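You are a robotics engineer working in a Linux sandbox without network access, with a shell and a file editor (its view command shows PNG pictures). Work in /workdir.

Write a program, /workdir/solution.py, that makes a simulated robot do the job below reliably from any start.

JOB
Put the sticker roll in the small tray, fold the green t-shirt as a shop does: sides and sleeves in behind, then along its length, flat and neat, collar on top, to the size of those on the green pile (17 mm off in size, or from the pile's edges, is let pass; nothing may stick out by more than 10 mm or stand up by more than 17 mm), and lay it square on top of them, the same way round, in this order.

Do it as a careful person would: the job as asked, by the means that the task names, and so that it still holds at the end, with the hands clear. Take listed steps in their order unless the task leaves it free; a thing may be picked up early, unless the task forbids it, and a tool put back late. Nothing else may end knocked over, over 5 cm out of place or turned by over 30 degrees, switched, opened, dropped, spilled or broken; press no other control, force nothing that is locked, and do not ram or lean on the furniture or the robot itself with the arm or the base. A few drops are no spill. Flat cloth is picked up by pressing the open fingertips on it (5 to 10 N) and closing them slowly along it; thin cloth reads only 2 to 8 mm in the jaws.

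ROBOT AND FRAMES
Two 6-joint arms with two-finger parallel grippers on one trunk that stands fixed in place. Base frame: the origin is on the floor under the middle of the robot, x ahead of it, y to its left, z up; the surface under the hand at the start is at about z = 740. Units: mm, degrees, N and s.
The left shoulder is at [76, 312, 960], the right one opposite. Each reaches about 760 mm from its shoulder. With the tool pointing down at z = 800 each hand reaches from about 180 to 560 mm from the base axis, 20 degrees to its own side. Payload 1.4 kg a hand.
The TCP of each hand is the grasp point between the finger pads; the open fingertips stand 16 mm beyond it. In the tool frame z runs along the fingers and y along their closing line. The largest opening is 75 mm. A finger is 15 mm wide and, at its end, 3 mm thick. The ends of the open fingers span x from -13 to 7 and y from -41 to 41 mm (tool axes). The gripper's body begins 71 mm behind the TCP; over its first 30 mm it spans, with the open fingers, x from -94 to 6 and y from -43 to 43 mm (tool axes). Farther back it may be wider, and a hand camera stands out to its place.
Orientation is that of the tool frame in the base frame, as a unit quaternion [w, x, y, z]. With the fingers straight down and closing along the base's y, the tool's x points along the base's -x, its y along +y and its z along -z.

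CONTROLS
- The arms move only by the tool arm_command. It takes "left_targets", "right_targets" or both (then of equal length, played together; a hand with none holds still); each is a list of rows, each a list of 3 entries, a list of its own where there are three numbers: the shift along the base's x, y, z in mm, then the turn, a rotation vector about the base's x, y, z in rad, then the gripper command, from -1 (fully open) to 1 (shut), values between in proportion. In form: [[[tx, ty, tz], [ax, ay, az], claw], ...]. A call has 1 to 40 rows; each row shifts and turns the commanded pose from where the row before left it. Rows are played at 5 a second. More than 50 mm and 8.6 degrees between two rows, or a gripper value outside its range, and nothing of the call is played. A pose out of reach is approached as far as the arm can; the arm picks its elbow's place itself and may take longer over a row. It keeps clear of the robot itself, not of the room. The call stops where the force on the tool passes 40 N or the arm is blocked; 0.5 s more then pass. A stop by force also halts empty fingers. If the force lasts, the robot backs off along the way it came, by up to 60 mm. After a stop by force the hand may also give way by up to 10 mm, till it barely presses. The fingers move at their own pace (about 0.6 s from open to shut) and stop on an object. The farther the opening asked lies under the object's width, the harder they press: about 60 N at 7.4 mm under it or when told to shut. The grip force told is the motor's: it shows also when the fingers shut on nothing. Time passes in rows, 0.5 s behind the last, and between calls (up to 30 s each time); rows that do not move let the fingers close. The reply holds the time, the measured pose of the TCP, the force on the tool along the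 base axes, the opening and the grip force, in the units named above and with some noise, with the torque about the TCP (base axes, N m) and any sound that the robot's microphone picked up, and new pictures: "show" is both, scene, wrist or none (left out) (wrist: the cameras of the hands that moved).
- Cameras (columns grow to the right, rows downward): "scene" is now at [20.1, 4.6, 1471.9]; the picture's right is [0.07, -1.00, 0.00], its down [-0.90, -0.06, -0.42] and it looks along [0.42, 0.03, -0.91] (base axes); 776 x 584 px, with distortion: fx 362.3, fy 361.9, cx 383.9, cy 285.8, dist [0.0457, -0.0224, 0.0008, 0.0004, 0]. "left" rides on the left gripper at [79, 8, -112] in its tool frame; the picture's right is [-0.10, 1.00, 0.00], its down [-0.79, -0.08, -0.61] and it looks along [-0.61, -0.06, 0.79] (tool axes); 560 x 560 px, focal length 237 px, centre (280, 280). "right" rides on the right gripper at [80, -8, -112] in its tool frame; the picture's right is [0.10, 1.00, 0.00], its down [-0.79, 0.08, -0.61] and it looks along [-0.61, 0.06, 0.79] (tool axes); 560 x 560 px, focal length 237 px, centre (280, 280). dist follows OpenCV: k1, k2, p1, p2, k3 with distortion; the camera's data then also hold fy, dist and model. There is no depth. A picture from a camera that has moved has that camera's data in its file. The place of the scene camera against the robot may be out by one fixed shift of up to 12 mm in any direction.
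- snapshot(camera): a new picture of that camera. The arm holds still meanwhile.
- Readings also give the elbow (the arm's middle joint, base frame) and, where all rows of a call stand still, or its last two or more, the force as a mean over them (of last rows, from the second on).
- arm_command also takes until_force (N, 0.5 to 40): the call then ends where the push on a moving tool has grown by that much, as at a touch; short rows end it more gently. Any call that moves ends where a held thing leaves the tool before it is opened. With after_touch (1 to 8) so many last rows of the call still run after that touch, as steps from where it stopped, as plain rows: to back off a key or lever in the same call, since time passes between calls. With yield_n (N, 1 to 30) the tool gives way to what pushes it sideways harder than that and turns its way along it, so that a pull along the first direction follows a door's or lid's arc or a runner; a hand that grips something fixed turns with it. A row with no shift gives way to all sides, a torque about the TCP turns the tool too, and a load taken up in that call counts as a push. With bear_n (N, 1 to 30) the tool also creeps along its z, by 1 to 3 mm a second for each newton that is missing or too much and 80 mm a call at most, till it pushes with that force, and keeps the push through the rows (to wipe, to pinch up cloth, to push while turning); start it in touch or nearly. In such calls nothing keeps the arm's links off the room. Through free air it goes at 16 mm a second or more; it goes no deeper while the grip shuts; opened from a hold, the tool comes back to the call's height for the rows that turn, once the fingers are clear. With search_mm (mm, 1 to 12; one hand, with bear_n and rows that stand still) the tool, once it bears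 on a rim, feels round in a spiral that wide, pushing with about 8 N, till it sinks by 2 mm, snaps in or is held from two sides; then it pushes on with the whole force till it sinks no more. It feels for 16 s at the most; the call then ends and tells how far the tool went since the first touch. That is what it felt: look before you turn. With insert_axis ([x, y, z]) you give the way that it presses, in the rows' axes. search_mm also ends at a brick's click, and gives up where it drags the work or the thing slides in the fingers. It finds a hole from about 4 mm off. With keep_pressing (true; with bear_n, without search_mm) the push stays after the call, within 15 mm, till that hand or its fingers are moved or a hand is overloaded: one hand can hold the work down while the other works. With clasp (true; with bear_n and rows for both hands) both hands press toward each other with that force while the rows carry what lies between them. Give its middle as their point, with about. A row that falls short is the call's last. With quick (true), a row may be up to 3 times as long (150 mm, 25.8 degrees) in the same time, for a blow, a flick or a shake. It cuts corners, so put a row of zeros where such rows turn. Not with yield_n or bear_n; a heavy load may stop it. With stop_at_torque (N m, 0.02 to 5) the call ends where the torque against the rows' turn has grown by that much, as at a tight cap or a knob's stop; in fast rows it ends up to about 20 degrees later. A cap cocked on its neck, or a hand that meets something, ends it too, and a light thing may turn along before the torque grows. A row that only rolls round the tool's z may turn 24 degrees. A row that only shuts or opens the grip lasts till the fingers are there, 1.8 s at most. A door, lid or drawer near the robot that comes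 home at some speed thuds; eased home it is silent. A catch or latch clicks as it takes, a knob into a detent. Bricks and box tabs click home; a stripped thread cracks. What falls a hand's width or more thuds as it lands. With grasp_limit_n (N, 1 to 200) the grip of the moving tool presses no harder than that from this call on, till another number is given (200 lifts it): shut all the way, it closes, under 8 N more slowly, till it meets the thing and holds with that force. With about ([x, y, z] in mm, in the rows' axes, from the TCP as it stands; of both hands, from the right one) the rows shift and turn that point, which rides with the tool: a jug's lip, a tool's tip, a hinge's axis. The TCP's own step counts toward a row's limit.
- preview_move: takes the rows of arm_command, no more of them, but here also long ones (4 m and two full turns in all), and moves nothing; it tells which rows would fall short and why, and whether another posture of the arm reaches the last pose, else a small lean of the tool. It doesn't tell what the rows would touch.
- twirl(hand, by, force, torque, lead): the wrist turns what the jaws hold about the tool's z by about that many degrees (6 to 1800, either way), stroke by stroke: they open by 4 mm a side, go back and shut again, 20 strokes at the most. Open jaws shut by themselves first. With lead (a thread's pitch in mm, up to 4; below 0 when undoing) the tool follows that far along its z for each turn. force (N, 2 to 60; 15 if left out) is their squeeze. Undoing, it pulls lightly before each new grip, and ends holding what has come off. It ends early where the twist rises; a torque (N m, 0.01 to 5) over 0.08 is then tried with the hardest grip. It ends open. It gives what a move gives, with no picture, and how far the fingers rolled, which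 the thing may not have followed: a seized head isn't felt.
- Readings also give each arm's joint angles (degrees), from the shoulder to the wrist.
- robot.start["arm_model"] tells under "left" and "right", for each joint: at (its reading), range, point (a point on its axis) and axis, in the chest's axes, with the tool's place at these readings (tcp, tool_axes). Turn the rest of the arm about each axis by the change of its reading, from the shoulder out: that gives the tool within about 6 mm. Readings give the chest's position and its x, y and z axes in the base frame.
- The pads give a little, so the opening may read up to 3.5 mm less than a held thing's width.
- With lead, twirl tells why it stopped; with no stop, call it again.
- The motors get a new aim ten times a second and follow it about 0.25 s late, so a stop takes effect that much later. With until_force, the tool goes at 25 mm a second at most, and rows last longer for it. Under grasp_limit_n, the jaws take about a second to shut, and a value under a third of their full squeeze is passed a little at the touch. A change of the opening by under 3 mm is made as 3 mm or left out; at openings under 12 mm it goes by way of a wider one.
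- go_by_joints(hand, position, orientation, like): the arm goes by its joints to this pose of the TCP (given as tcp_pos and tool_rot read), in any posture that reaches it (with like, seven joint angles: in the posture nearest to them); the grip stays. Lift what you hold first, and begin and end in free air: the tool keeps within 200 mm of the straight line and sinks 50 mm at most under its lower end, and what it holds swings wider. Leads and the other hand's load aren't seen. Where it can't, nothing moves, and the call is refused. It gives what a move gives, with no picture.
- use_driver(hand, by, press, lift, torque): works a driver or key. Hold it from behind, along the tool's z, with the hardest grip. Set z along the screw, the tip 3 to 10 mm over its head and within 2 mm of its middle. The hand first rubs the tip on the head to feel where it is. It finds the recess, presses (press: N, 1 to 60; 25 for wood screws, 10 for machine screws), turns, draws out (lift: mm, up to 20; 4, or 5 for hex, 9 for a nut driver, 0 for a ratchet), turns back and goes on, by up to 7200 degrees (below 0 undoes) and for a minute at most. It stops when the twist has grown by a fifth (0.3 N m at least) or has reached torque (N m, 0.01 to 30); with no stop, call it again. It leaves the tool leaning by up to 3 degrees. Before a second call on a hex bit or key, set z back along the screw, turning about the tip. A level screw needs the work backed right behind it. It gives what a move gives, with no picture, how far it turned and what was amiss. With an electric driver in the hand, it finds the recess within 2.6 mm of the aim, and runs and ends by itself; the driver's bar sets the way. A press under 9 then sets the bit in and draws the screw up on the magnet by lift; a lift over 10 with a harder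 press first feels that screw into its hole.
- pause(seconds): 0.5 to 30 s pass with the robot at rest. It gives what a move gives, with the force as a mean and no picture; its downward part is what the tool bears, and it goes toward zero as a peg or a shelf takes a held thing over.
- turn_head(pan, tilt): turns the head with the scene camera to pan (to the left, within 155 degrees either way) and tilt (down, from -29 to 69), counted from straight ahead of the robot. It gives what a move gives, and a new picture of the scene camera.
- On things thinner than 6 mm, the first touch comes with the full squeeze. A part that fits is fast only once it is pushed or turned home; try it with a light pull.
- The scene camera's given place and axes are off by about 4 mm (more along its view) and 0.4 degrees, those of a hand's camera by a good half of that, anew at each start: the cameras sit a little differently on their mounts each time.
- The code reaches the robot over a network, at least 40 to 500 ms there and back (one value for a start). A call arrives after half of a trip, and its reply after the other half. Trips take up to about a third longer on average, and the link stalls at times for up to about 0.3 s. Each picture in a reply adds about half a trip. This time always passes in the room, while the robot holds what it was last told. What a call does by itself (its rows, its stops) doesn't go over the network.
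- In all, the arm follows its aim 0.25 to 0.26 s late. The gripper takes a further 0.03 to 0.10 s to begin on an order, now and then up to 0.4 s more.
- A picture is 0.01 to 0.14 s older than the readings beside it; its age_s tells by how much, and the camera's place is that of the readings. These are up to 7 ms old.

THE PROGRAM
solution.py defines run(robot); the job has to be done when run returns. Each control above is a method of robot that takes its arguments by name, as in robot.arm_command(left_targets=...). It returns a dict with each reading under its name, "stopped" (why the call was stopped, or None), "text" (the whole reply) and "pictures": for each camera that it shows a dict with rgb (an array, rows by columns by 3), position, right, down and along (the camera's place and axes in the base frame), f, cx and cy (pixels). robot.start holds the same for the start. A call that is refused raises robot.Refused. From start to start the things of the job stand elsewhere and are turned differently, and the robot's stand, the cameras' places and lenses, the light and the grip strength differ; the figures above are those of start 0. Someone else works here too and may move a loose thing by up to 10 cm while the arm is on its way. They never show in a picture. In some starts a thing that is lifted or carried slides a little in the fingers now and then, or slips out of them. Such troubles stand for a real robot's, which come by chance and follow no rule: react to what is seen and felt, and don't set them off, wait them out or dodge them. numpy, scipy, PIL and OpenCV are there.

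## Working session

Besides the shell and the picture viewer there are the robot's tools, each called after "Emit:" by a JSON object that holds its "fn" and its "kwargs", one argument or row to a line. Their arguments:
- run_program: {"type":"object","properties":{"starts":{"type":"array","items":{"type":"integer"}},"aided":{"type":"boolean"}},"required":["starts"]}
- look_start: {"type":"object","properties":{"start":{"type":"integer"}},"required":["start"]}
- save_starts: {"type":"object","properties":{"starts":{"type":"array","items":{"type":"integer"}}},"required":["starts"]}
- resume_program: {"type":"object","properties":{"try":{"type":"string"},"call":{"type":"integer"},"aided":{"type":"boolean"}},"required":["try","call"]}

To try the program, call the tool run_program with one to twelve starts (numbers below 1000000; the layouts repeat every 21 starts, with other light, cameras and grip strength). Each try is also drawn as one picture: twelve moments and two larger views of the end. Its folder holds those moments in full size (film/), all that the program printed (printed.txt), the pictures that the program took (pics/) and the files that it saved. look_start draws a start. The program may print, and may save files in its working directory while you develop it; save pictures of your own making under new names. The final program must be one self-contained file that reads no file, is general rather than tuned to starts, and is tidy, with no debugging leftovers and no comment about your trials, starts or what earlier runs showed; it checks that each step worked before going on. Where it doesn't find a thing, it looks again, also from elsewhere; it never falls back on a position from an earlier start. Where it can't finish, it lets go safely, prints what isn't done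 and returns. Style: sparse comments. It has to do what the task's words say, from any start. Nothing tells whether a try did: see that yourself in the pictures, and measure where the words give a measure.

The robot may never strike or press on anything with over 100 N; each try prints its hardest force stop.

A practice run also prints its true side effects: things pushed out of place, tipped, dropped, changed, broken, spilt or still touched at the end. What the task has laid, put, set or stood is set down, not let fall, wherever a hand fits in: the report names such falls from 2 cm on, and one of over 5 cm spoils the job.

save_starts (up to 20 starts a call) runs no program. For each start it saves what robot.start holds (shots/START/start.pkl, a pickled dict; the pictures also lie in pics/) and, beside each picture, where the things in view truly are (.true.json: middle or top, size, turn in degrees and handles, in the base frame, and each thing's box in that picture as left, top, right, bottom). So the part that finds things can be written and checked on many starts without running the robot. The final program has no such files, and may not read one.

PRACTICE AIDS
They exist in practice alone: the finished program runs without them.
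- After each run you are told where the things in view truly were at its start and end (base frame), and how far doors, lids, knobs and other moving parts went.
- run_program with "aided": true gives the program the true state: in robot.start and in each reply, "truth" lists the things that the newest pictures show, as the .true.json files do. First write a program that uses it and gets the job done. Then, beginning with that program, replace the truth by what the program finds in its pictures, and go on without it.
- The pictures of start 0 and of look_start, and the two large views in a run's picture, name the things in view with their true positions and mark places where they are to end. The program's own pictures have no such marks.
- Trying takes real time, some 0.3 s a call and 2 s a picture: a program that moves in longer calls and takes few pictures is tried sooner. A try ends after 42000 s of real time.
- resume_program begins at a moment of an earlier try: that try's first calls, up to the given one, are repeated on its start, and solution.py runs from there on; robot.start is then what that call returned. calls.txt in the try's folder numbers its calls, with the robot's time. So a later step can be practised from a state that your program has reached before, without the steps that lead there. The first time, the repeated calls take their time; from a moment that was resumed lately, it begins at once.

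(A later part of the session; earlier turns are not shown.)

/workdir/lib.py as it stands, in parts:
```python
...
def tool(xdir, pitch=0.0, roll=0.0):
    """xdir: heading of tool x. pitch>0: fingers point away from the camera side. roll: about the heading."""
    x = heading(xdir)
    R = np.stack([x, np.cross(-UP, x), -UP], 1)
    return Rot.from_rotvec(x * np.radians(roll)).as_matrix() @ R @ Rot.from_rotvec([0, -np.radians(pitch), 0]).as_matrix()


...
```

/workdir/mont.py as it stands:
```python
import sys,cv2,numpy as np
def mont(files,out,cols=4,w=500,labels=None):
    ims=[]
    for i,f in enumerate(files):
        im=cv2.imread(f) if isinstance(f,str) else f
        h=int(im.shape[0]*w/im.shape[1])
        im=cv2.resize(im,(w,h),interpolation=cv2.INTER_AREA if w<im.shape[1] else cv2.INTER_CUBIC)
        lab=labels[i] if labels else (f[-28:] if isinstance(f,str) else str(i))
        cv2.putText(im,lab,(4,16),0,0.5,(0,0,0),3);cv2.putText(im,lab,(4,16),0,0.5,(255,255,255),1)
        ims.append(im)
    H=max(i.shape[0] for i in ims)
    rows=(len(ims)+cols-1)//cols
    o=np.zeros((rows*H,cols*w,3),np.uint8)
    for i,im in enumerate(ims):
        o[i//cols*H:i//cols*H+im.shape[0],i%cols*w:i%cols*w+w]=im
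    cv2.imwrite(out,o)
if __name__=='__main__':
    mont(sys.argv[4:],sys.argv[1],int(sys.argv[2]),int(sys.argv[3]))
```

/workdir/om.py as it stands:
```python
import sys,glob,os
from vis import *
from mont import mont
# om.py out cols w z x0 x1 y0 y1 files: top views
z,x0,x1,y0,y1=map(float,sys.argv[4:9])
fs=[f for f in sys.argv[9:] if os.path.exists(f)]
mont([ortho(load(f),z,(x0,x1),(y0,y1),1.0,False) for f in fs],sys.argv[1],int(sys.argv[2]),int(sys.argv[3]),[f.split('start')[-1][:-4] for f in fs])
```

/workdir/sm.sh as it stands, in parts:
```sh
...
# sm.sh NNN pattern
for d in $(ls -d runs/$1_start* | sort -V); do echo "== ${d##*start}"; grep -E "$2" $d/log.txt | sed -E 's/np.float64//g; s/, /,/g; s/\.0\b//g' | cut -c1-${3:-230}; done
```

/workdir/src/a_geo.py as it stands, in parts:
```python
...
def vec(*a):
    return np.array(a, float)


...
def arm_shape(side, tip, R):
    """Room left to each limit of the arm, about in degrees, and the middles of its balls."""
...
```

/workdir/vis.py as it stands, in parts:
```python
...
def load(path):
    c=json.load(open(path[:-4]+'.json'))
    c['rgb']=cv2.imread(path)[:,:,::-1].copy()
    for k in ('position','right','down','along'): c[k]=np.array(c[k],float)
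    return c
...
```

```bash
cd /workdir && cat src/b_see.py; python3 om.py pics/m.png 4 390 785 200 620 -540 -120 $(ls runs/015_start*/map3.png | sort -V); python3 om.py pics/m2.png 3 530 748 280 560 -210 340 $(ls runs/015_start*/map2.png | sort -V)
```

```text
# ---------------------------------------------------------------- seeing

GRID = vec(120, -760)
GRID_SHAPE = (760, 1420)


def top_view(cam, z, corner=GRID, shape=GRID_SHAPE):
    """The picture as it falls on the level plane at z, 1 mm a pixel; rows are x, columns y."""
    P = np.empty((*shape, 3), np.float32)
    P[..., 0] = corner[0] + np.arange(shape[0])[:, None]
    P[..., 1] = corner[1] + np.arange(shape[1])
    P[..., 2] = z
    uv = project(cam, P)
    return cv2.remap(np.ascontiguousarray(cam['rgb']), uv[..., 0], uv[..., 1], cv2.INTER_CUBIC)


def disc(r):
    return cv2.getStructuringElement(cv2.MORPH_ELLIPSE, (2 * r + 1, 2 * r + 1))


def grow(mask, r):
    op = cv2.dilate if r > 0 else cv2.erode
    return op(mask.astype(np.uint8), disc(abs(r))).astype(bool)


def opened(mask, r):
    return grow(grow(mask, -r), r)


def filled(mask):
    out = np.zeros(mask.shape, np.uint8)
    cv2.drawContours(out, cv2.findContours(mask.astype(np.uint8), cv2.RETR_EXTERNAL, cv2.CHAIN_APPROX_NONE)[0], -1, 1, -1)
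    return out.astype(bool)


def blobs(mask, least):
    n, labels, stats, _ = cv2.connectedComponentsWithStats(mask.astype(np.uint8), connectivity=4)
    order = sorted(range(1, n), key=lambda i: -stats[i, cv2.CC_STAT_AREA])
    return [labels == i for i in order if stats[i, cv2.CC_STAT_AREA] >= least]


def points(mask):
    return np.argwhere(mask) + GRID


def outline(mask):
    return points(mask & ~grow(mask, -1))


class Colours:
    def __init__(self, rgb, blur=0.7):
        r, g, b = cv2.split(cv2.GaussianBlur(rgb.astype(np.float32), (0, 0), blur))
        self.light = (r + g + b) / 3
        self.hue = (g - r) / (g + r + 20)
        self.green = (self.hue > 0.09) & (g > 1.04 * b)
        self.wood = (self.hue < -0.075) & (r > 1.25 * b) & (g < 0.84 * r)
        self.gold = (g - b) * ((g > 0.8 * r) & (r > 0.85 * g))
        self.blue = (b > 1.45 * r + 5) & (b > 1.15 * g)

    def cloth(self):
        """Green cloth, its edge taken half way between its colour and the table's."""
        core = opened(self.green, 2)
        if core.sum() < 200:
            return core
        around = grow(core, 12) & self.wood
        outside = np.median(self.hue[around]) if around.any() else -0.15
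        return grow(core, 3) & (self.hue > (np.median(self.hue[core]) + outside) / 2) & (core | grow(self.wood, 6))


class Layout:
    """The green things on the table, from a picture of the scene camera."""

    def __init__(self, cam, z=CLOTH):
        self.cam = cam
        self.z = z
        self.rgb = top_view(cam, z)
        self.colours = Colours(self.rgb, 1.0)
        green = filled(self.colours.cloth())
        near_wood = grow(opened(self.colours.wood, 3), 8)
        self.parts = []
        for core in blobs(opened(green, 8), 12000):
            part = green & grow(core, 14)
            if (near_wood & part & ~grow(part, -1)).sum() > 250:
                self.parts.append(part)

    def nearest(self, p):
        if not self.parts:
            raise Failed('no green cloth is in view')
        return min(self.parts, key=lambda m: np.linalg.norm(points(m)[::20].mean(0) - p[:2]))

    def emblem(self, part):
        """Middle of the yellow spot on the chest, if it shows."""
        gold = self.colours.gold * grow(part, -10)
        smooth = cv2.GaussianBlur(gold, (0, 0), 7)
        if smooth.max() < 27:
            return None
        return points(grow(smooth > 0.9 * smooth.max(), 18) & (gold > 0.6 * smooth.max())).mean(0)


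def distance_field(mask):
    m = mask.astype(np.uint8)
    d = cv2.distanceTransform(1 - m, cv2.DIST_L2, 5) - cv2.distanceTransform(m, cv2.DIST_L2, 5)
    return cv2.GaussianBlur(d - 0.5 * np.sign(d), (0, 0), 1.5)


def sample(field, P):
    return ndi.map_coordinates(field, (P[:, :2] - GRID).T, output=float, order=1, mode='nearest')


def cloth_edge(cam):
    """Pixels where green cloth borders on the table."""
    c = Colours(cam['rgb'])
    cloth = c.cloth()
    edge = cloth & ~grow(cloth, -1) & grow(opened(c.wood, 2), 4)
    edge[:3], edge[-3:], edge[:, :3], edge[:, -3:] = False, False, False, False
    v, u = np.nonzero(edge)
    gv, gu = np.gradient(cv2.GaussianBlur(cloth.astype(np.float32), (0, 0), 1.5))
    n = np.stack([gu[v, u], gv[v, u]], 1)
    return np.stack([u, v], 1) - 0.5 * n / (np.linalg.norm(n, axis=1, keepdims=True) + 1e-9)


def moved(cam, pivot, x):
    R = spin(x[3:])
    return dict(cam, position=pivot + x[:3] + R @ (cam['position'] - pivot), **{k: R @ cam[k] for k in ('right', 'down', 'along')})


def fit_outline(cam, pivot, guess, field, z, thick):
    """The hand's error that lays its camera's cloth edges on the known outline, as equations M @ error = y."""
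    uv = cloth_edge(cam)
    view = rays(cam, uv[::max(1, len(uv) // 900)]) if len(uv) > 100 else None
    scale = np.repeat([10.0, np.radians(3)], 3)

    def ground(x):
        eye = moved(cam, pivot, x)['position']
        P = onto(eye, view @ spin(x[3:]).T, z)
        return P, P - eye

    x = np.array(guess, float)
    for gate in (28, 12, 5) if view is not None else ():
        P, sight = ground(x)
        far = np.linalg.norm(sight, axis=1)
        use = (np.abs(sample(field, P)) < gate * np.maximum(1, far / 300)) & (far < 480)
        if thick:
            # Seen across the cloth, a thick edge hides the table behind it.
            use &= sample(field, P + 4 * sight / -sight[:, 2:]) - sample(field, P) < 1.5
        if use.sum() < 80:
            return None
        weight = 1 / np.maximum(1, (far[use] / 220) ** 2)
        fit = least_squares(lambda y: np.r_[sample(field, ground((y - 10) * scale)[0][use]) * weight, 0.5 * gate * (y - 10 - guess / scale)],
                            x / scale + 10, diff_step=1e-3, loss='cauchy', f_scale=gate / 4, max_nfev=20)
        x = (fit.x - 10) * scale
    if view is None:
        return None
    misfit = np.median(np.abs(fit.fun[:-6]))
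    dbg('  outline', x[:3].round(1), np.degrees(x[3:]).round(1), 'step', (x - guess)[:3].round(1), 'n', use.sum(), 'misfit %.2f' % misfit)
    if misfit > 1.5 or np.abs((x - guess) / scale).max() > 3.2:
        return None
    M = np.linalg.qr(fit.jac[:-6] / scale, mode='r') / (20 if thick else 5)
    return M, M @ x


class Print:
    """The print on a shirt, as the scene camera sees it on the plane at z."""

    def __init__(self, cam, part, z):
        red = top_view(cam, z)[..., 0].astype(np.float32)
        inner = grow(part, -12)
        ink = inner & (red > np.median(red[inner]) + 50)
        if ink.sum() < 300:
            raise Failed('the print on a shirt does not show')
        near = grow(ink, 14) & inner
        cells = np.argwhere(near)
        (i0, j0), (i1, j1) = cells.min(0), cells.max(0) + 1
        self.patch = np.where(near, red, np.median(red[inner]))[i0:i1, j0:j1].astype(np.float32)
        self.corner = GRID + (i0, j0)
        self.middle = at(points(ink).mean(0), z)

    def offset(self, cam, reach):
        """How far from its known place the print appears in this picture, if it shows."""
        shape = np.add(self.patch.shape, 2 * reach)
        red = top_view(cam, self.middle[2], self.corner - reach, shape)[..., 0].astype(np.float32)
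        score = cv2.matchTemplate(red, self.patch, cv2.TM_CCOEFF_NORMED)
        best = np.unravel_index(score.argmax(), score.shape)
        dbg('  print', np.subtract(best, reach), 'score %.2f' % score.max())
        return at(np.subtract(best, reach), 0) if score.max() > 0.7 else None

    def fit(self, cam, pivot, guess, sigma):
        """The line of sight to the print, as equations M @ error = y."""
        cam = moved(cam, pivot, guess)
        offset = self.offset(cam, 35)
        if offset is None:
            return None
        sight = unit(self.middle - cam['position'])
        across = (np.eye(3) - np.outer(sight, sight)) / sigma
        M = across @ np.c_[np.eye(3), np.cross(np.eye(3), self.middle - pivot).T]
        return M, M @ guess - across @ offset


def fit_line(s, t):
    """t = a + b s, without heed to strays."""
    keep = np.ones(len(s), bool)
    for _ in range(4):
        b, a = np.polyfit(s[keep], t[keep], 1)
        err = np.abs(t - a - b * s)
        keep = err < max(1.5, 2.5 * np.median(err))
    return a, b


class Shirt:
    """Frame on the lying shirt: s runs from the hem to the collar, t across, away from the robot."""

    def __init__(self, layout, part, along=None):
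        self.mask = part
        self.field, self.z = distance_field(part), layout.z
        self.print = Print(layout.cam, part, layout.z)
        edge = outline(part)
        self.spot = layout.emblem(part)
        if self.spot is None:
            raise Failed("the shirt's print does not show")
        middle = points(part)[::10].mean(0)
        angle = heading(self.spot - middle) if along is None else heading(along)
        # The hem and the sides of the lower body give the direction.
        lower = edge[(edge - middle) @ way(angle)[:2] < 20]
        tries = angle + np.arange(-25, 25, 0.5)
        angle = max(tries, key=lambda a: sum((np.bincount(((lower @ way(a + k)[:2] + 2000) / 3).astype(int)) ** 2).sum()
                                             for k in (0, 90)))
        for _ in range(2):
            self.u = way(angle)
            self.v = way(angle + 90) * np.sign(way(angle + 90)[0])
            s, t = (edge - middle) @ self.u[:2], (edge - middle) @ self.v[:2]
            start, self.length = np.percentile(s, 2), s.max()
            body = (s > start + 15) & (s < start + 0.5 * (self.length - start))
            mid = (t[body].min() + t[body].max()) / 2
            lines = [fit_line(s[body & half], t[body & half]) for half in (t < mid, t > mid)]
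            angle += np.degrees(np.mean([b for _, b in lines])) * np.cross(self.u, self.v)[2]
        hem = np.median(s[(s < start + 15) & (np.abs(t - mid) < 70)])
        centre = np.mean([a + b * hem for a, b in lines])
        self.origin = at(middle, 0) + self.u * hem + self.v * centre
        self.length -= hem
        self.s, self.t = s - hem, t - centre
        self.half = (lines[1][0] - lines[0][0] + (lines[1][1] - lines[0][1]) * (hem + 100)) / 2

    def point(self, s, t, z=CLOTH):
        return at(self.origin + self.u * s + self.v * t, z)

    def local(self, p):
        d = at(p, 0) - self.origin
        return d @ self.u, d @ self.v

    def edge_at(self, s, sign, reach=12):
        """t of the near (sign -1) or far (+1) edge at s."""
        t = self.t[np.abs(self.s - s) < reach] * sign
        return sign * np.median(t[t > t.max() - 12])

    def top_at(self, t):
        return self.s[np.abs(self.t - t) < 3].max()


class Stack:
    """The uppermost folded shirt of a pile: middle, direction of the collar, width and length."""

    def __init__(self, cam, near, z):
        layout = Layout(cam, z)
        part = layout.nearest(near)
        self.whole = part
        light = layout.colours.light
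        bright = part & (light > 0.76 * np.median(light[part & layout.colours.green]))
        self.mask = filled(blobs(opened(bright, 5), 5000)[0])
        self.print = Print(cam, self.mask, z)
        self.spot = layout.emblem(self.mask)
        if self.spot is None:
            raise Failed('the print on the pile does not show')
        white = points(grow(self.mask, -8) & (layout.colours.hue < 0.06))
        white = white[np.abs(np.linalg.norm(white - self.spot, axis=1) - 67) < 43]
        if len(white) < 300:
            raise Failed('the lettering on the pile does not show')
        edge = outline(self.mask)
        angle = heading(self.spot - white.mean(0))
        angle = max(angle + np.arange(-25, 25, 0.5), key=lambda a: sum(
            (np.bincount(((edge @ way(a + k)[:2] + 2000) / 5).astype(int)) ** 2).sum() for k in (0, 90)))
        middle = edge.mean(0)
        for _ in range(2):
            self.u, self.v = way(angle), way(angle + 90)
            s, t = (edge - middle) @ self.u[:2], (edge - middle) @ self.v[:2]
            body = (s > s.min() + 25) & (s < s.max() - 50)
            sides = [fit_line(s[body & half], t[body & half]) for half in (t < 0, t > 0)]
            foot = (s < s.min() + 25) & (np.abs(t) < 65)
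            fold = fit_line(t[foot], s[foot])
            angle += np.degrees(sides[0][1] + sides[1][1] - fold[1]) / 3
        self.width = sides[1][0] - sides[0][0]
        self.length = s.max() - fold[0]
        self.middle = at(middle, z) + self.u * (s.max() + fold[0]) / 2 + self.v * (sides[0][0] + sides[1][0]) / 2
```

View /workdir/pics/m.png

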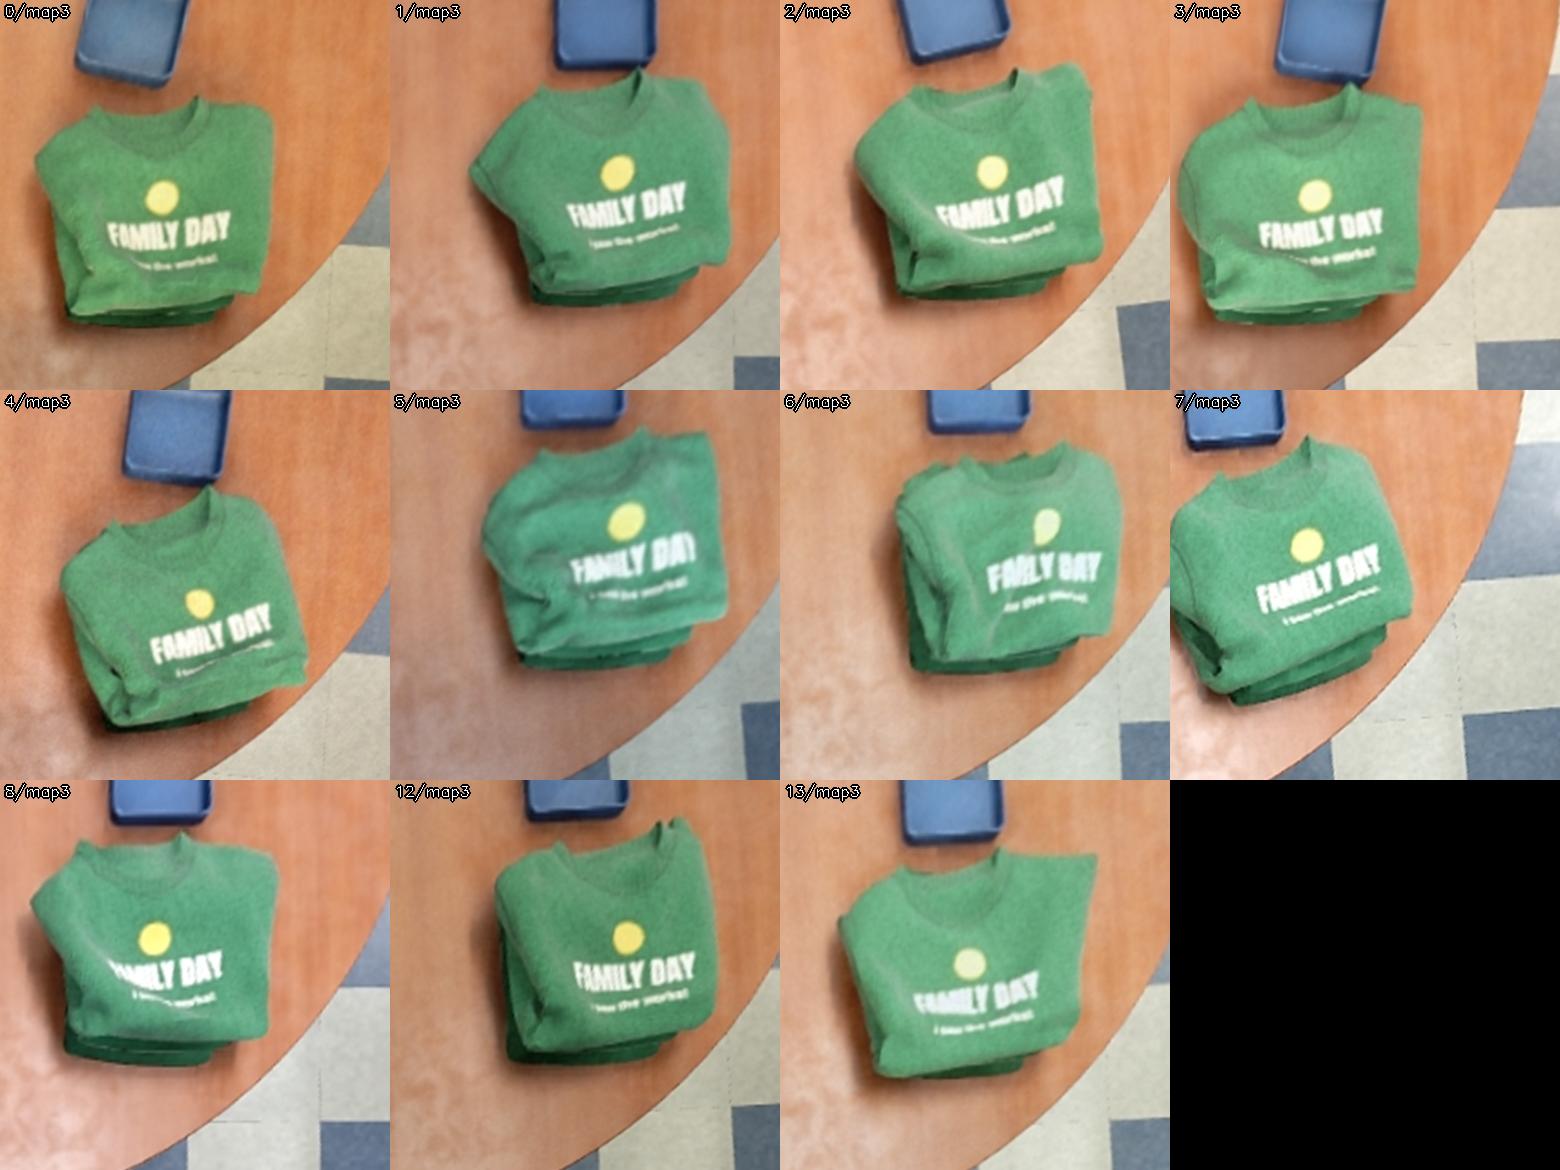

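View /workdir/pics/m2.png

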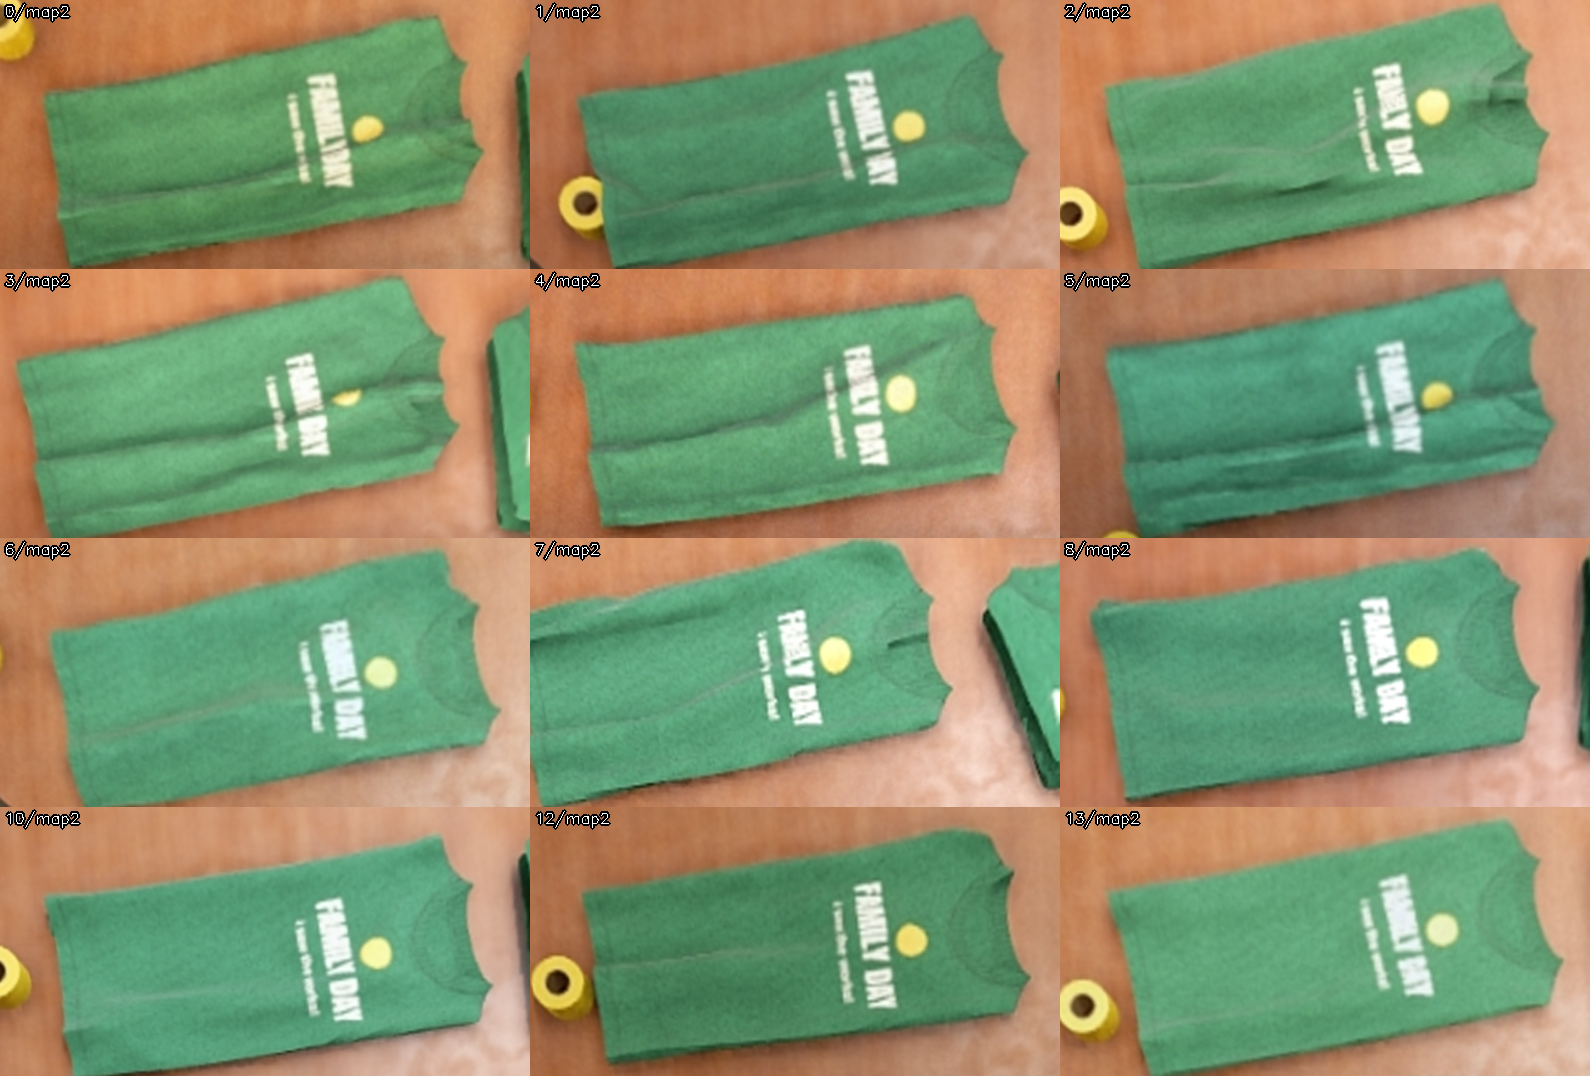

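View /workdir/start0/pics/000_scene.png

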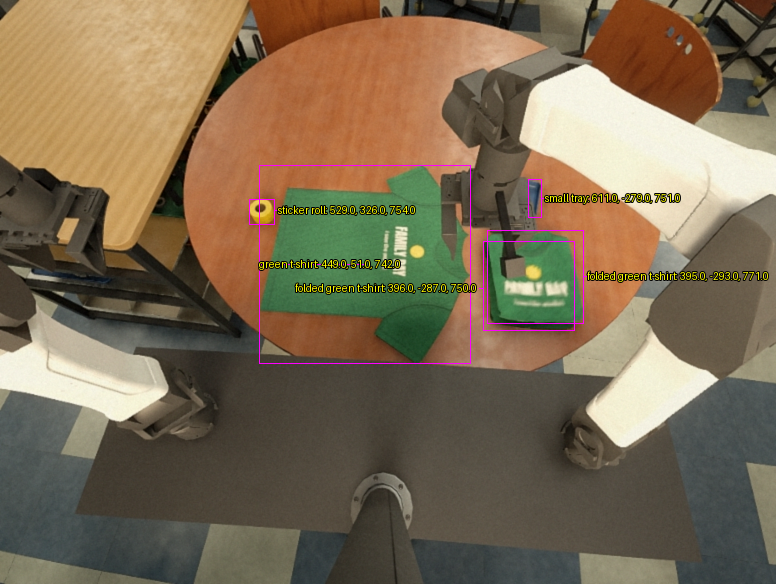

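```bash
cd /workdir && d=runs/015_start13; python3 mont.py pics/m.png 4 400 $d/c_hang_scene.png $d/c_hang_left.png $d/c_hang_right.png $d/c_over_scene.png $d/c_over_left.png $d/c_over_right.png $d/c_half_left.png $d/c_half_right.png $d/c_down_left.png $d/c_down_right.png $d/c_free_left.png $d/c_free_right.png; grep -n "^ t\|PINCH\|STRIP\|TRUTH" $d/log.txt | cut -c1-210; ls $d | grep -v "^[abcr]_"
```

```text
2: t3.1 w3 n10 L [230, 520, 934] F[-1, -2, 1] w75.0 R [225, -517, 931] F[-2, 3, -2] w75.0  
6: t10.4 w11 n16 L [289, 234, 819] F[-1, 1, 0] w49.9 R [341, -142, 817] F[-3, -2, 0] w49.9  
7: t12.1 w14 n3 L [296, 231, 797] F[1, -1, 1] w49.9 R [343, -138, 797] F[0, 0, 0] w49.9  
10: t14.3 w17 n3 L [294, 234, 768] F[-2, 1, 0] w49.9 R [341, -136, 769] F[-1, 0, 0] w49.9  
13: t16.3 w19 n1 L [297, 233, 759] F[-1, 1, 1] w49.9 R [342, -135, 761] F[-1, 0, 1] w49.9  
14: t18.3 w35 n6 L [299, 232, 744] F[-1, 0, 12] w49.9 R [343, -134, 739] F[-1, 0, 4] w49.9  
15: t28.0 w238 n12 L [299, 234, 744] F[-2, -1, 12] w3.2 R [346, -135, 738] F[-2, 0, 12] w3.5  
16: t29.2 w276 n2 L [295, 234, 758] F[1, -1, -2] w3.2 R [341, -138, 743] F[1, 0, -1] w3.5  
17:PINCH a [('left', [2.0, -1.0, 1.0], 3.2), ('right', [1.0, 5.0, -4.0], 3.5)]
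18: t35.4 w409 n25 L [663, 301, 1071] F[-2, 0, -1] w3.0 R [727, -69, 1073] F[-2, 0, -1] w3.5  
19:TRUTH top top 1080.0 c [703.0, 89.0, 959.0] own [[675, 317, 827], [654, 311, 1016], [717, -34, 932], [759, -17, 751]] neck [745.0, -101.0, 1001.0] corners [[751, -117], [759, -108], [676, 317], [648, 310]]
20: t42.6 w584 n27 L [295, 233, 751] F[2, -1, -1] w3.0 R [359, -133, 754] F[2, 2, -2] w3.5  
21:TRUTH down top 771.0 c [436.0, 40.0, 746.0] own [[523, 295, 742], [329, 253, 741], [469, -70, 748], [674, -26, 749]] neck [446.0, -162.0, 742.0] corners [[370, -175], [674, -26], [523, 295], [281, 240]]
22: t44.3 w625 n2 L [294, 235, 751] F[1, -1, 0] w29.9 R [357, -137, 752] F[1, 1, 1] w30.4  
23: t46.0 w652 n3 L [283, 232, 798] F[1, 2, -2] w29.9 R [344, -143, 804] F[3, 0, -2] w30.4  
24:TRUTH free top 758.0 c [436.0, 40.0, 744.0] own [[523, 295, 742], [329, 252, 741], [469, -69, 748], [674, -26, 748]] neck [446.0, -161.0, 742.0] corners [[350, -167], [674, -26], [523, 295], [272, 239]]
25: t47.8 w654 n2 L [284, 232, 878] F[0, 1, -1] w29.9 R [342, -146, 883] F[0, -1, -2] w30.4  
26: t52.3 w657 n17 L [230, 517, 934] F[0, -1, 0] w29.9 R [227, -522, 936] F[-2, 2, -2] w30.4  
27:STRIP one at [438, 56] -79 [[-126, 125], [-126, 126], [-127, 127], [-129, 202], [-129, 170]] spot [331, -32] len 446 own [[8, 130], [12, -68], [354, 6], [352, 216]] neck [440, -34] top 758.0
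29: t58.1 w664 n17 L [460, 264, 825] F[-4, 1, 0] w49.9 R [535, -103, 829] F[-8, -4, -1] w50.4  
30: t59.9 w667 n3 L [466, 263, 804] F[0, 0, 2] w49.9 R [532, -101, 795] F[4, 2, 0] w50.4  
33: t62.0 w670 n3 L [461, 265, 766] F[0, 0, 0] w49.9 R [530, -100, 772] F[0, 0, 1] w50.4  
36: t63.6 w671 n1 L [462, 266, 754] F[0, 0, 1] w49.9 R [530, -100, 761] F[-3, -1, 1] w50.4  
37: t65.7 w694 n6 L [462, 266, 738] F[-2, 0, 5] w49.9 R [531, -99, 737] F[-2, 0, 2] w50.4  
38: t74.6 w920 n12 L [468, 267, 737] F[-4, 0, 12] w3.9 R [531, -98, 734] F[-4, 0, 11] w4.1  
39: t75.8 w953 n2 L [466, 268, 739] F[2, 0, 2] w3.9 R [532, -98, 736] F[4, 2, 4] w4.1  
40:PINCH b [('left', [1.0, 0.0, -5.0], 3.9), ('right', [-1.0, 2.0, -6.0], 4.1)]
41: t80.0 w1051 n16 L [269, 229, 901] F[2, -2, 0] w3.7 R [337, -142, 889] F[2, 2, 0] w3.9  
42:TRUTH top top 921.0 c [329.0, 19.0, 811.0] own [[297, 249, 898], [336, 251, 742], [475, -72, 744], [357, -82, 771]] neck [356.0, -181.0, 812.0] corners [[343, -200], [475, -72], [347, 253], [257, 239]]
43: t84.4 w1127 n13 L [442, 263, 750] F[-5, -1, 1] w3.7 R [515, -107, 757] F[-6, -1, 0] w3.9  
44:TRUTH down top 782.0 c [416.0, 33.0, 749.0] own [[448, 280, 741], [338, 247, 741], [483, -70, 742], [399, -76, 749]] neck [456.0, -163.0, 742.0] corners [[358, -172], [526, -148], [458, 280], [281, 237]]
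45: t86.1 w1150 n2 L [442, 264, 750] F[-1, 0, 0] w29.7 R [516, -109, 754] F[-6, -2, 1] w29.9  
46: t87.8 w1173 n3 L [437, 264, 789] F[2, -1, -1] w29.7 R [515, -117, 795] F[5, 2, -1] w29.9  
47:TRUTH free top 768.0 c [418.0, 34.0, 746.0] own [[450, 276, 742], [338, 247, 742], [483, -69, 741], [399, -76, 747]] neck [456.0, -162.0, 742.0] corners [[358, -172], [548, -128], [473, 277], [281, 237]]
48: t89.8 w1179 n3 L [405, 267, 884] F[4, 0, 0] w29.7 R [478, -133, 875] F[5, 1, 2] w29.9  
49: t94.2 w1182 n16 L [235, 518, 940] F[-3, -2, -2] w29.7 R [233, -523, 933] F[0, 2, -1] w29.9  
50:STRIP strip at [413, 43] -80 [[-99, 100], [-98, 98], [-99, 99], [-97, 101], [-95, 103]] spot [326, 2] len 442 own [[2, 77], [11, -38], [348, 49], [340, -35]] neck [435, 6] top 768.0
52: t100.8 w1189 n19 L [357, -177, 929] F[-3, 7, -1] w69.7 R [368, -477, 923] F[1, -1, 2] w69.9  
53: t102.6 w1192 n3 L [359, -243, 908] F[1, -4, 1] w69.7 R [367, -419, 907] F[-1, 0, -1] w69.9  
56: t105.0 w1196 n4 L [348, -239, 838] F[0, 6, 0] w69.7 R [362, -419, 847] F[1, 0, 1] w69.9  
59: t107.3 w1197 n3 L [360, -239, 888] F[-1, 3, -2] w69.7 R [365, -414, 903] F[-2, 1, -1] w69.9  
60: t109.1 w1199 n3 L [356, -153, 922] F[1, -5, 0] w69.7 R [369, -505, 918] F[-2, 2, -1] w69.9  
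61: t113.2 w1202 n14 L [482, 175, 901] F[-3, 0, -1] w49.7 R [330, -78, 882] F[1, 0, 0] w49.9  
62: t115.2 w1203 n4 L [481, 79, 858] F[-2, 1, 0] w49.7 R [326, 34, 859] F[-2, -3, -1] w49.9  
63: t116.9 w1206 n3 L [481, 77, 834] F[-5, 3, -1] w49.7 R [329, 36, 836] F[0, 2, 0] w49.9  
68: t119.3 w1208 n3 L [485, 72, 790] F[-3, 1, 0] w49.7 R [325, 34, 791] F[-1, -1, 1] w49.9  
73: t121.3 w1212 n1 L [483, 74, 759] F[2, -1, 0] w49.7 R [330, 36, 765] F[0, 0, 1] w49.9  
74: t123.3 w1234 n6 L [484, 74, 739] F[-3, 2, 3] w49.7 R [332, 37, 745] F[0, 0, 4] w49.9  
75: t138.2 w1479 n12 L [490, 71, 737] F[-2, 1, 13] w4.8 R [343, 47, 744] F[-2, -3, 12] w4.6  
76: t139.5 w1509 n2 L [488, 71, 739] F[-3, 1, 3] w4.8 R [339, 41, 746] F[2, 0, 1] w4.6  
77:PINCH c [('left', [3.0, 2.0, -4.0], 4.8), ('right', [3.0, -2.0, 2.0], 4.6)]
78: t143.5 w1579 n14 L [476, 77, 971] F[2, -2, 1] w4.8 R [319, 33, 987] F[0, -2, -2] w4.6  
79:TRUTH hang top 1006.0 c [398.0, 46.0, 898.0] own [[506, 114, 791], [310, 34, 787], [395, 57, 839], [395, 46, 844]] neck [387.0, 11.0, 791.0] corners [[287, -25], [497, 31], [502, 125], [295, 59]]
81: t150.9 w1690 n27 L [547, -234, 995] F[0, -1, 0] w4.6 R [543, -394, 993] F[-5, 4, -2] w4.1  
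82:TRUTH over top 1020.0 c [553.0, -323.0, 917.0] own [[570, -240, 802], [537, -434, 800], [539, -344, 841], [534, -318, 875]] neck [555.0, -314.0, 817.0] corners [[603, -432], [621, -259], [528, -222], [518, -
83: t155.2 w1762 n13 L [439, -248, 890] F[-2, 2, 0] w4.6 R [447, -410, 865] F[2, 1, 0] w3.9  
84:TRUTH half top 909.0 c [498.0, -321.0, 821.0] own [[543, -189, 746], [525, -409, 742], [565, -342, 775], [527, -315, 802]] neck [573.0, -302.0, 757.0] corners [[452, -430], [591, -438], [543, -189], [420, -2
85: t159.0 w1826 n10 L [330, -248, 804] F[2, -2, 0] w4.6 R [342, -413, 792] F[1, 3, 2] w3.9  
86:TRUTH down top 821.0 c [420.0, -324.0, 792.0] own [[494, -198, 742], [513, -420, 766], [503, -346, 791], [459, -315, 787]] neck [523.0, -308.0, 788.0] corners [[347, -433], [516, -446], [500, -202], [315, -2
87: t161.5 w1857 n2 L [330, -231, 794] F[0, 3, 1] w34.5 R [341, -424, 792] F[0, 0, 0] w35.0  
88: t163.0 w1871 n2 L [314, -212, 821] F[1, -8, 0] w34.5 R [322, -439, 831] F[1, 1, -4] w35.0  
89:TRUTH free top 819.0 c [420.0, -321.0, 791.0] own [[495, -197, 742], [513, -420, 767], [503, -344, 789], [459, -313, 787]] neck [523.0, -305.0, 785.0] corners [[342, -428], [518, -444], [500, -199], [312, -2
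90: t164.9 w1877 n2 L [315, -213, 879] F[0, 5, -1] w34.5 R [323, -451, 874] F[1, 0, -1] w35.0  
91: t166.4 w1878 n2 L [314, -124, 890] F[0, -4, 0] w34.5 R [321, -541, 875] F[-1, 2, 0] w35.0  
92: t171.5 w1881 n19 L [230, 516, 940] F[-1, -3, -3] w34.5 R [231, -519, 934] F[-2, 2, -2] w35.0  
calls.txt
film.png
log.txt
map0.json
map0.png
map1.json
map1.png
map2.json
map2.png
map3.json
map3.png
printed.txt
solution.py
```

View /workdir/pics/m.png

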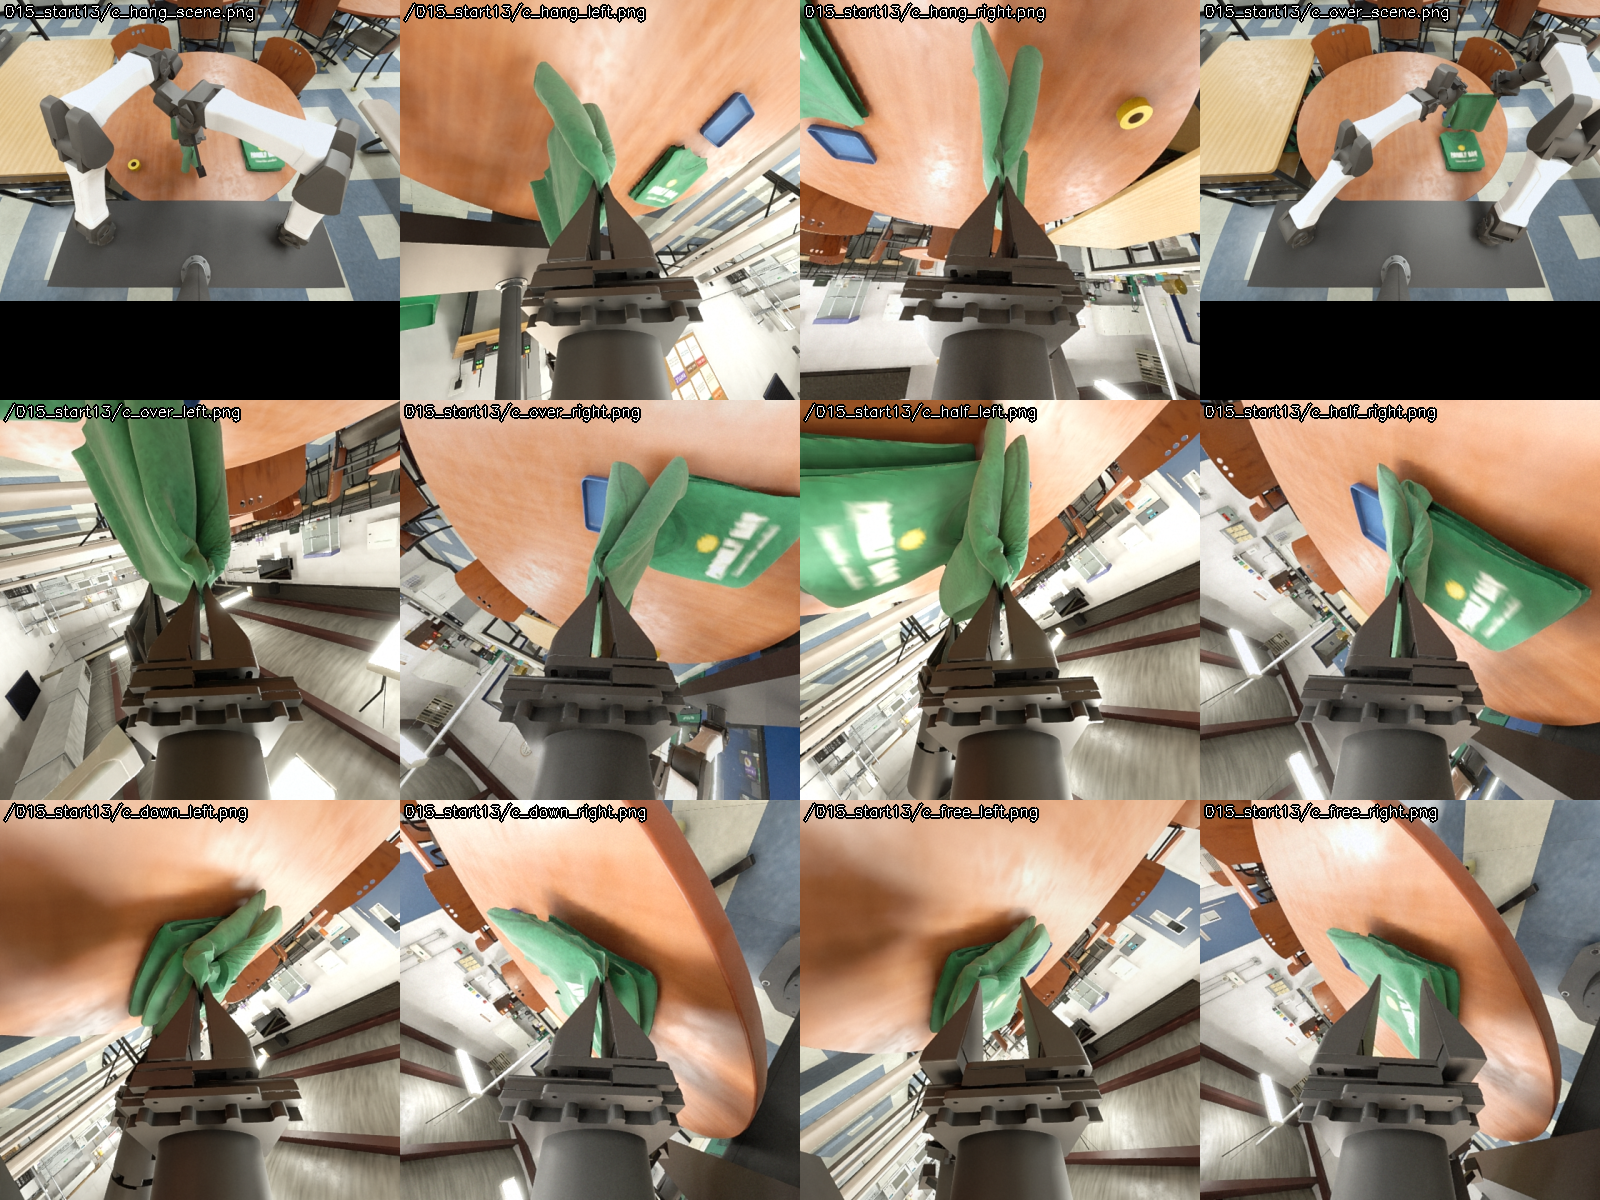

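```bash
cd /workdir && cat off.py; python3 -c "
import pickle
L=pickle.load(open('layouts.pkl','rb'))
print(type(L), list(L)[:3] if isinstance(L,dict) else L[0])
k=list(L)[0] if isinstance(L,dict) else 0
print(L[k])
"; grep -h "length fold" runs/015_*/log.txt | sed 's/np.float64//g' | cut -c1-220; grep -h -B3 "PINCH" runs/013_start0/log.txt | cut -c1-150; grep RAW runs/015_start13/log.txt; sed -n 1,12p runs/015_start13/calls.txt | cut -c1-200
```

```text
import sys,time,glob,os
from vis import load,ortho
from mont import mont
VERB=[1]
def dbg(*a):
    if VERB[0]: print(*a)
for f in ('a_geo','b_see'): exec(open('/workdir/src/%s.py'%f).read())
def tip_of(cam,side):
    sg=1 if side=='left' else -1
    A=np.stack([unit([-0.10*sg,1,0]),unit([-0.79,-0.08*sg,-0.61]),unit([-0.61,-0.06*sg,0.79])],1)
    u,_,vt=np.linalg.svd(np.stack([cam['right'],cam['down'],cam['along']],1)@A.T); R=u@vt
    return cam['position']-R@vec(79.5,8*sg,-128),R
<class 'dict'> [0, 1, 2]
{'pile': array([ 395., -293.,    0.]), 'h': 2.0, 'shirt': [449.0, 51.0, 742.0], 'hs': -90.0660089333687, 'roll': [529.0, 326.0, 754.0], 'tray': [611.0, -279.0, 751.0], 'tyaw': 167.0}
length fold {'left': array([476.,  88., 743.]), 'right': array([333.,  62., 743.])} 0.0 [(43, 17), (-169, 30)]
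length fold {'left': array([470.,  71., 743.]), 'right': array([333.,  48., 743.])} 0.0 [(42, 17), (-170, 31)]
length fold {'left': array([469.,  78., 743.]), 'right': array([321.,  58., 743.])} 0.0 [(41, 17), (-170, 23)]
length fold {'left': array([480.,  70., 743.]), 'right': array([338.,  50., 743.])} 0.0 [(38, 15), (-172, 28)]
length fold {'left': array([485.,  70., 743.]), 'right': array([331.,  42., 743.])} 0.0 [(40, 14), (-170, 25)]
length fold {'left': array([489.,  87., 743.]), 'right': array([341.,  53., 743.])} 0.0 [(41, 15), (-167, 25)]
length fold {'left': array([483., 116., 743.]), 'right': array([331.,  86., 743.])} 0.0 [(46, 12), (-168, 27)]
length fold {'left': array([482.,  81., 743.]), 'right': array([333.,  61., 743.])} 0.0 [(39, 15), (-172, 27)]
length fold {'left': array([484.,  77., 743.]), 'right': array([337.,  51., 743.])} 0.0 [(42, 16), (-170, 25)]
length fold {'left': array([482.,  79., 743.]), 'right': array([329.,  48., 743.])} 0.0 [(39, 15), (-169, 25)]
length fold {'left': array([493., 156., 743.]), 'right': array([338., 126., 743.])} 0.0 [(51, 9), (-169, 25)]
length fold {'left': array([490.,  90., 743.]), 'right': array([335.,  68., 743.])} 0.0 [(44, 12), (-172, 25)]
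RAW {'name': 'green t-shirt', 'centre': [420.0, -321.0, 791.0], 'corners': [[342.0, -428.0, 788.0], [518.0, -444.0, 806.0], [500.0, -199.0, 752.0], [312.0, -227.0, 800.0]], 'top_z': 818.0, 'own_corners': [[495.0, -197.0, 742.0], [513.0, -420.0, 767.0], [503.0, -345.0, 789.0], [459.0, -313.0, 787.0]], 'lies_open': 0.33, 'neck': [523.0, -305.0, 785.0]}
1 0.3 s preview_move
2 3.1 s arm_command
3 4.4 s turn_head
4 6.3 s preview_move
5 10.4 s arm_command
6 10.7 s preview_move
7 12.1 s arm_command
8 12.9 s preview_move
9 14.3 s arm_command
10 15.2 s preview_move
11 16.3 s arm_command
12 18.3 s arm_command
```

```bash
cd /workdir && cat > t20.py <<'E'
from off import *
import pickle
L=pickle.load(open('layouts.pkl','rb'))
for k,l in L.items(): print(k,l['pile'][:2],l['h'],l['shirt'][:2],round(l['hs']),l['roll'][:2],l['tray'][:2],l['tyaw'])
Z={'left':np.zeros(6),'right':np.zeros(6)}
def table(side,tip,base,roll=0):
    print(side,tip,'base',base)
    ps=range(-60,61,10)
    print('skew ',' '.join('%4d'%p for p in ps))
    for sk in (-20,-10,0,10,20,30,40):
        print('%4d '%sk,' '.join('%4d'%arm_shape(side,tip,tool(base+sk,p,roll))[0].min() for p in ps))
table('left',vec(445,58,743),10)
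table('left',vec(445,58,743),190)
table('left',vec(400,80,743),190)
table('left',vec(320,-255,795),90,30)
table('left',vec(320,-255,795),270,-30)
E
python3 t20.py
```

```text
0 [ 395. -293.] 2.0 [449.0, 51.0] -90 [529.0, 326.0] [611.0, -279.0] 167.0
1 [ 424. -375.] 7.0 [427.0, -12.0] -86 [339.0, 261.0] [627.0, -376.0] -180.0Traceback (most recent call last):
  File "/workdir/t20.py", line 4, in <module>
    for k,l in L.items(): print(k,l['pile'][:2],l['h'],l['shirt'][:2],round(l['hs']),l['roll'][:2],l['tray'][:2],l['tyaw'])
                                                                                                   ~~~~~~~~~^^^^
TypeError: 'NoneType' object is not subscriptable
```

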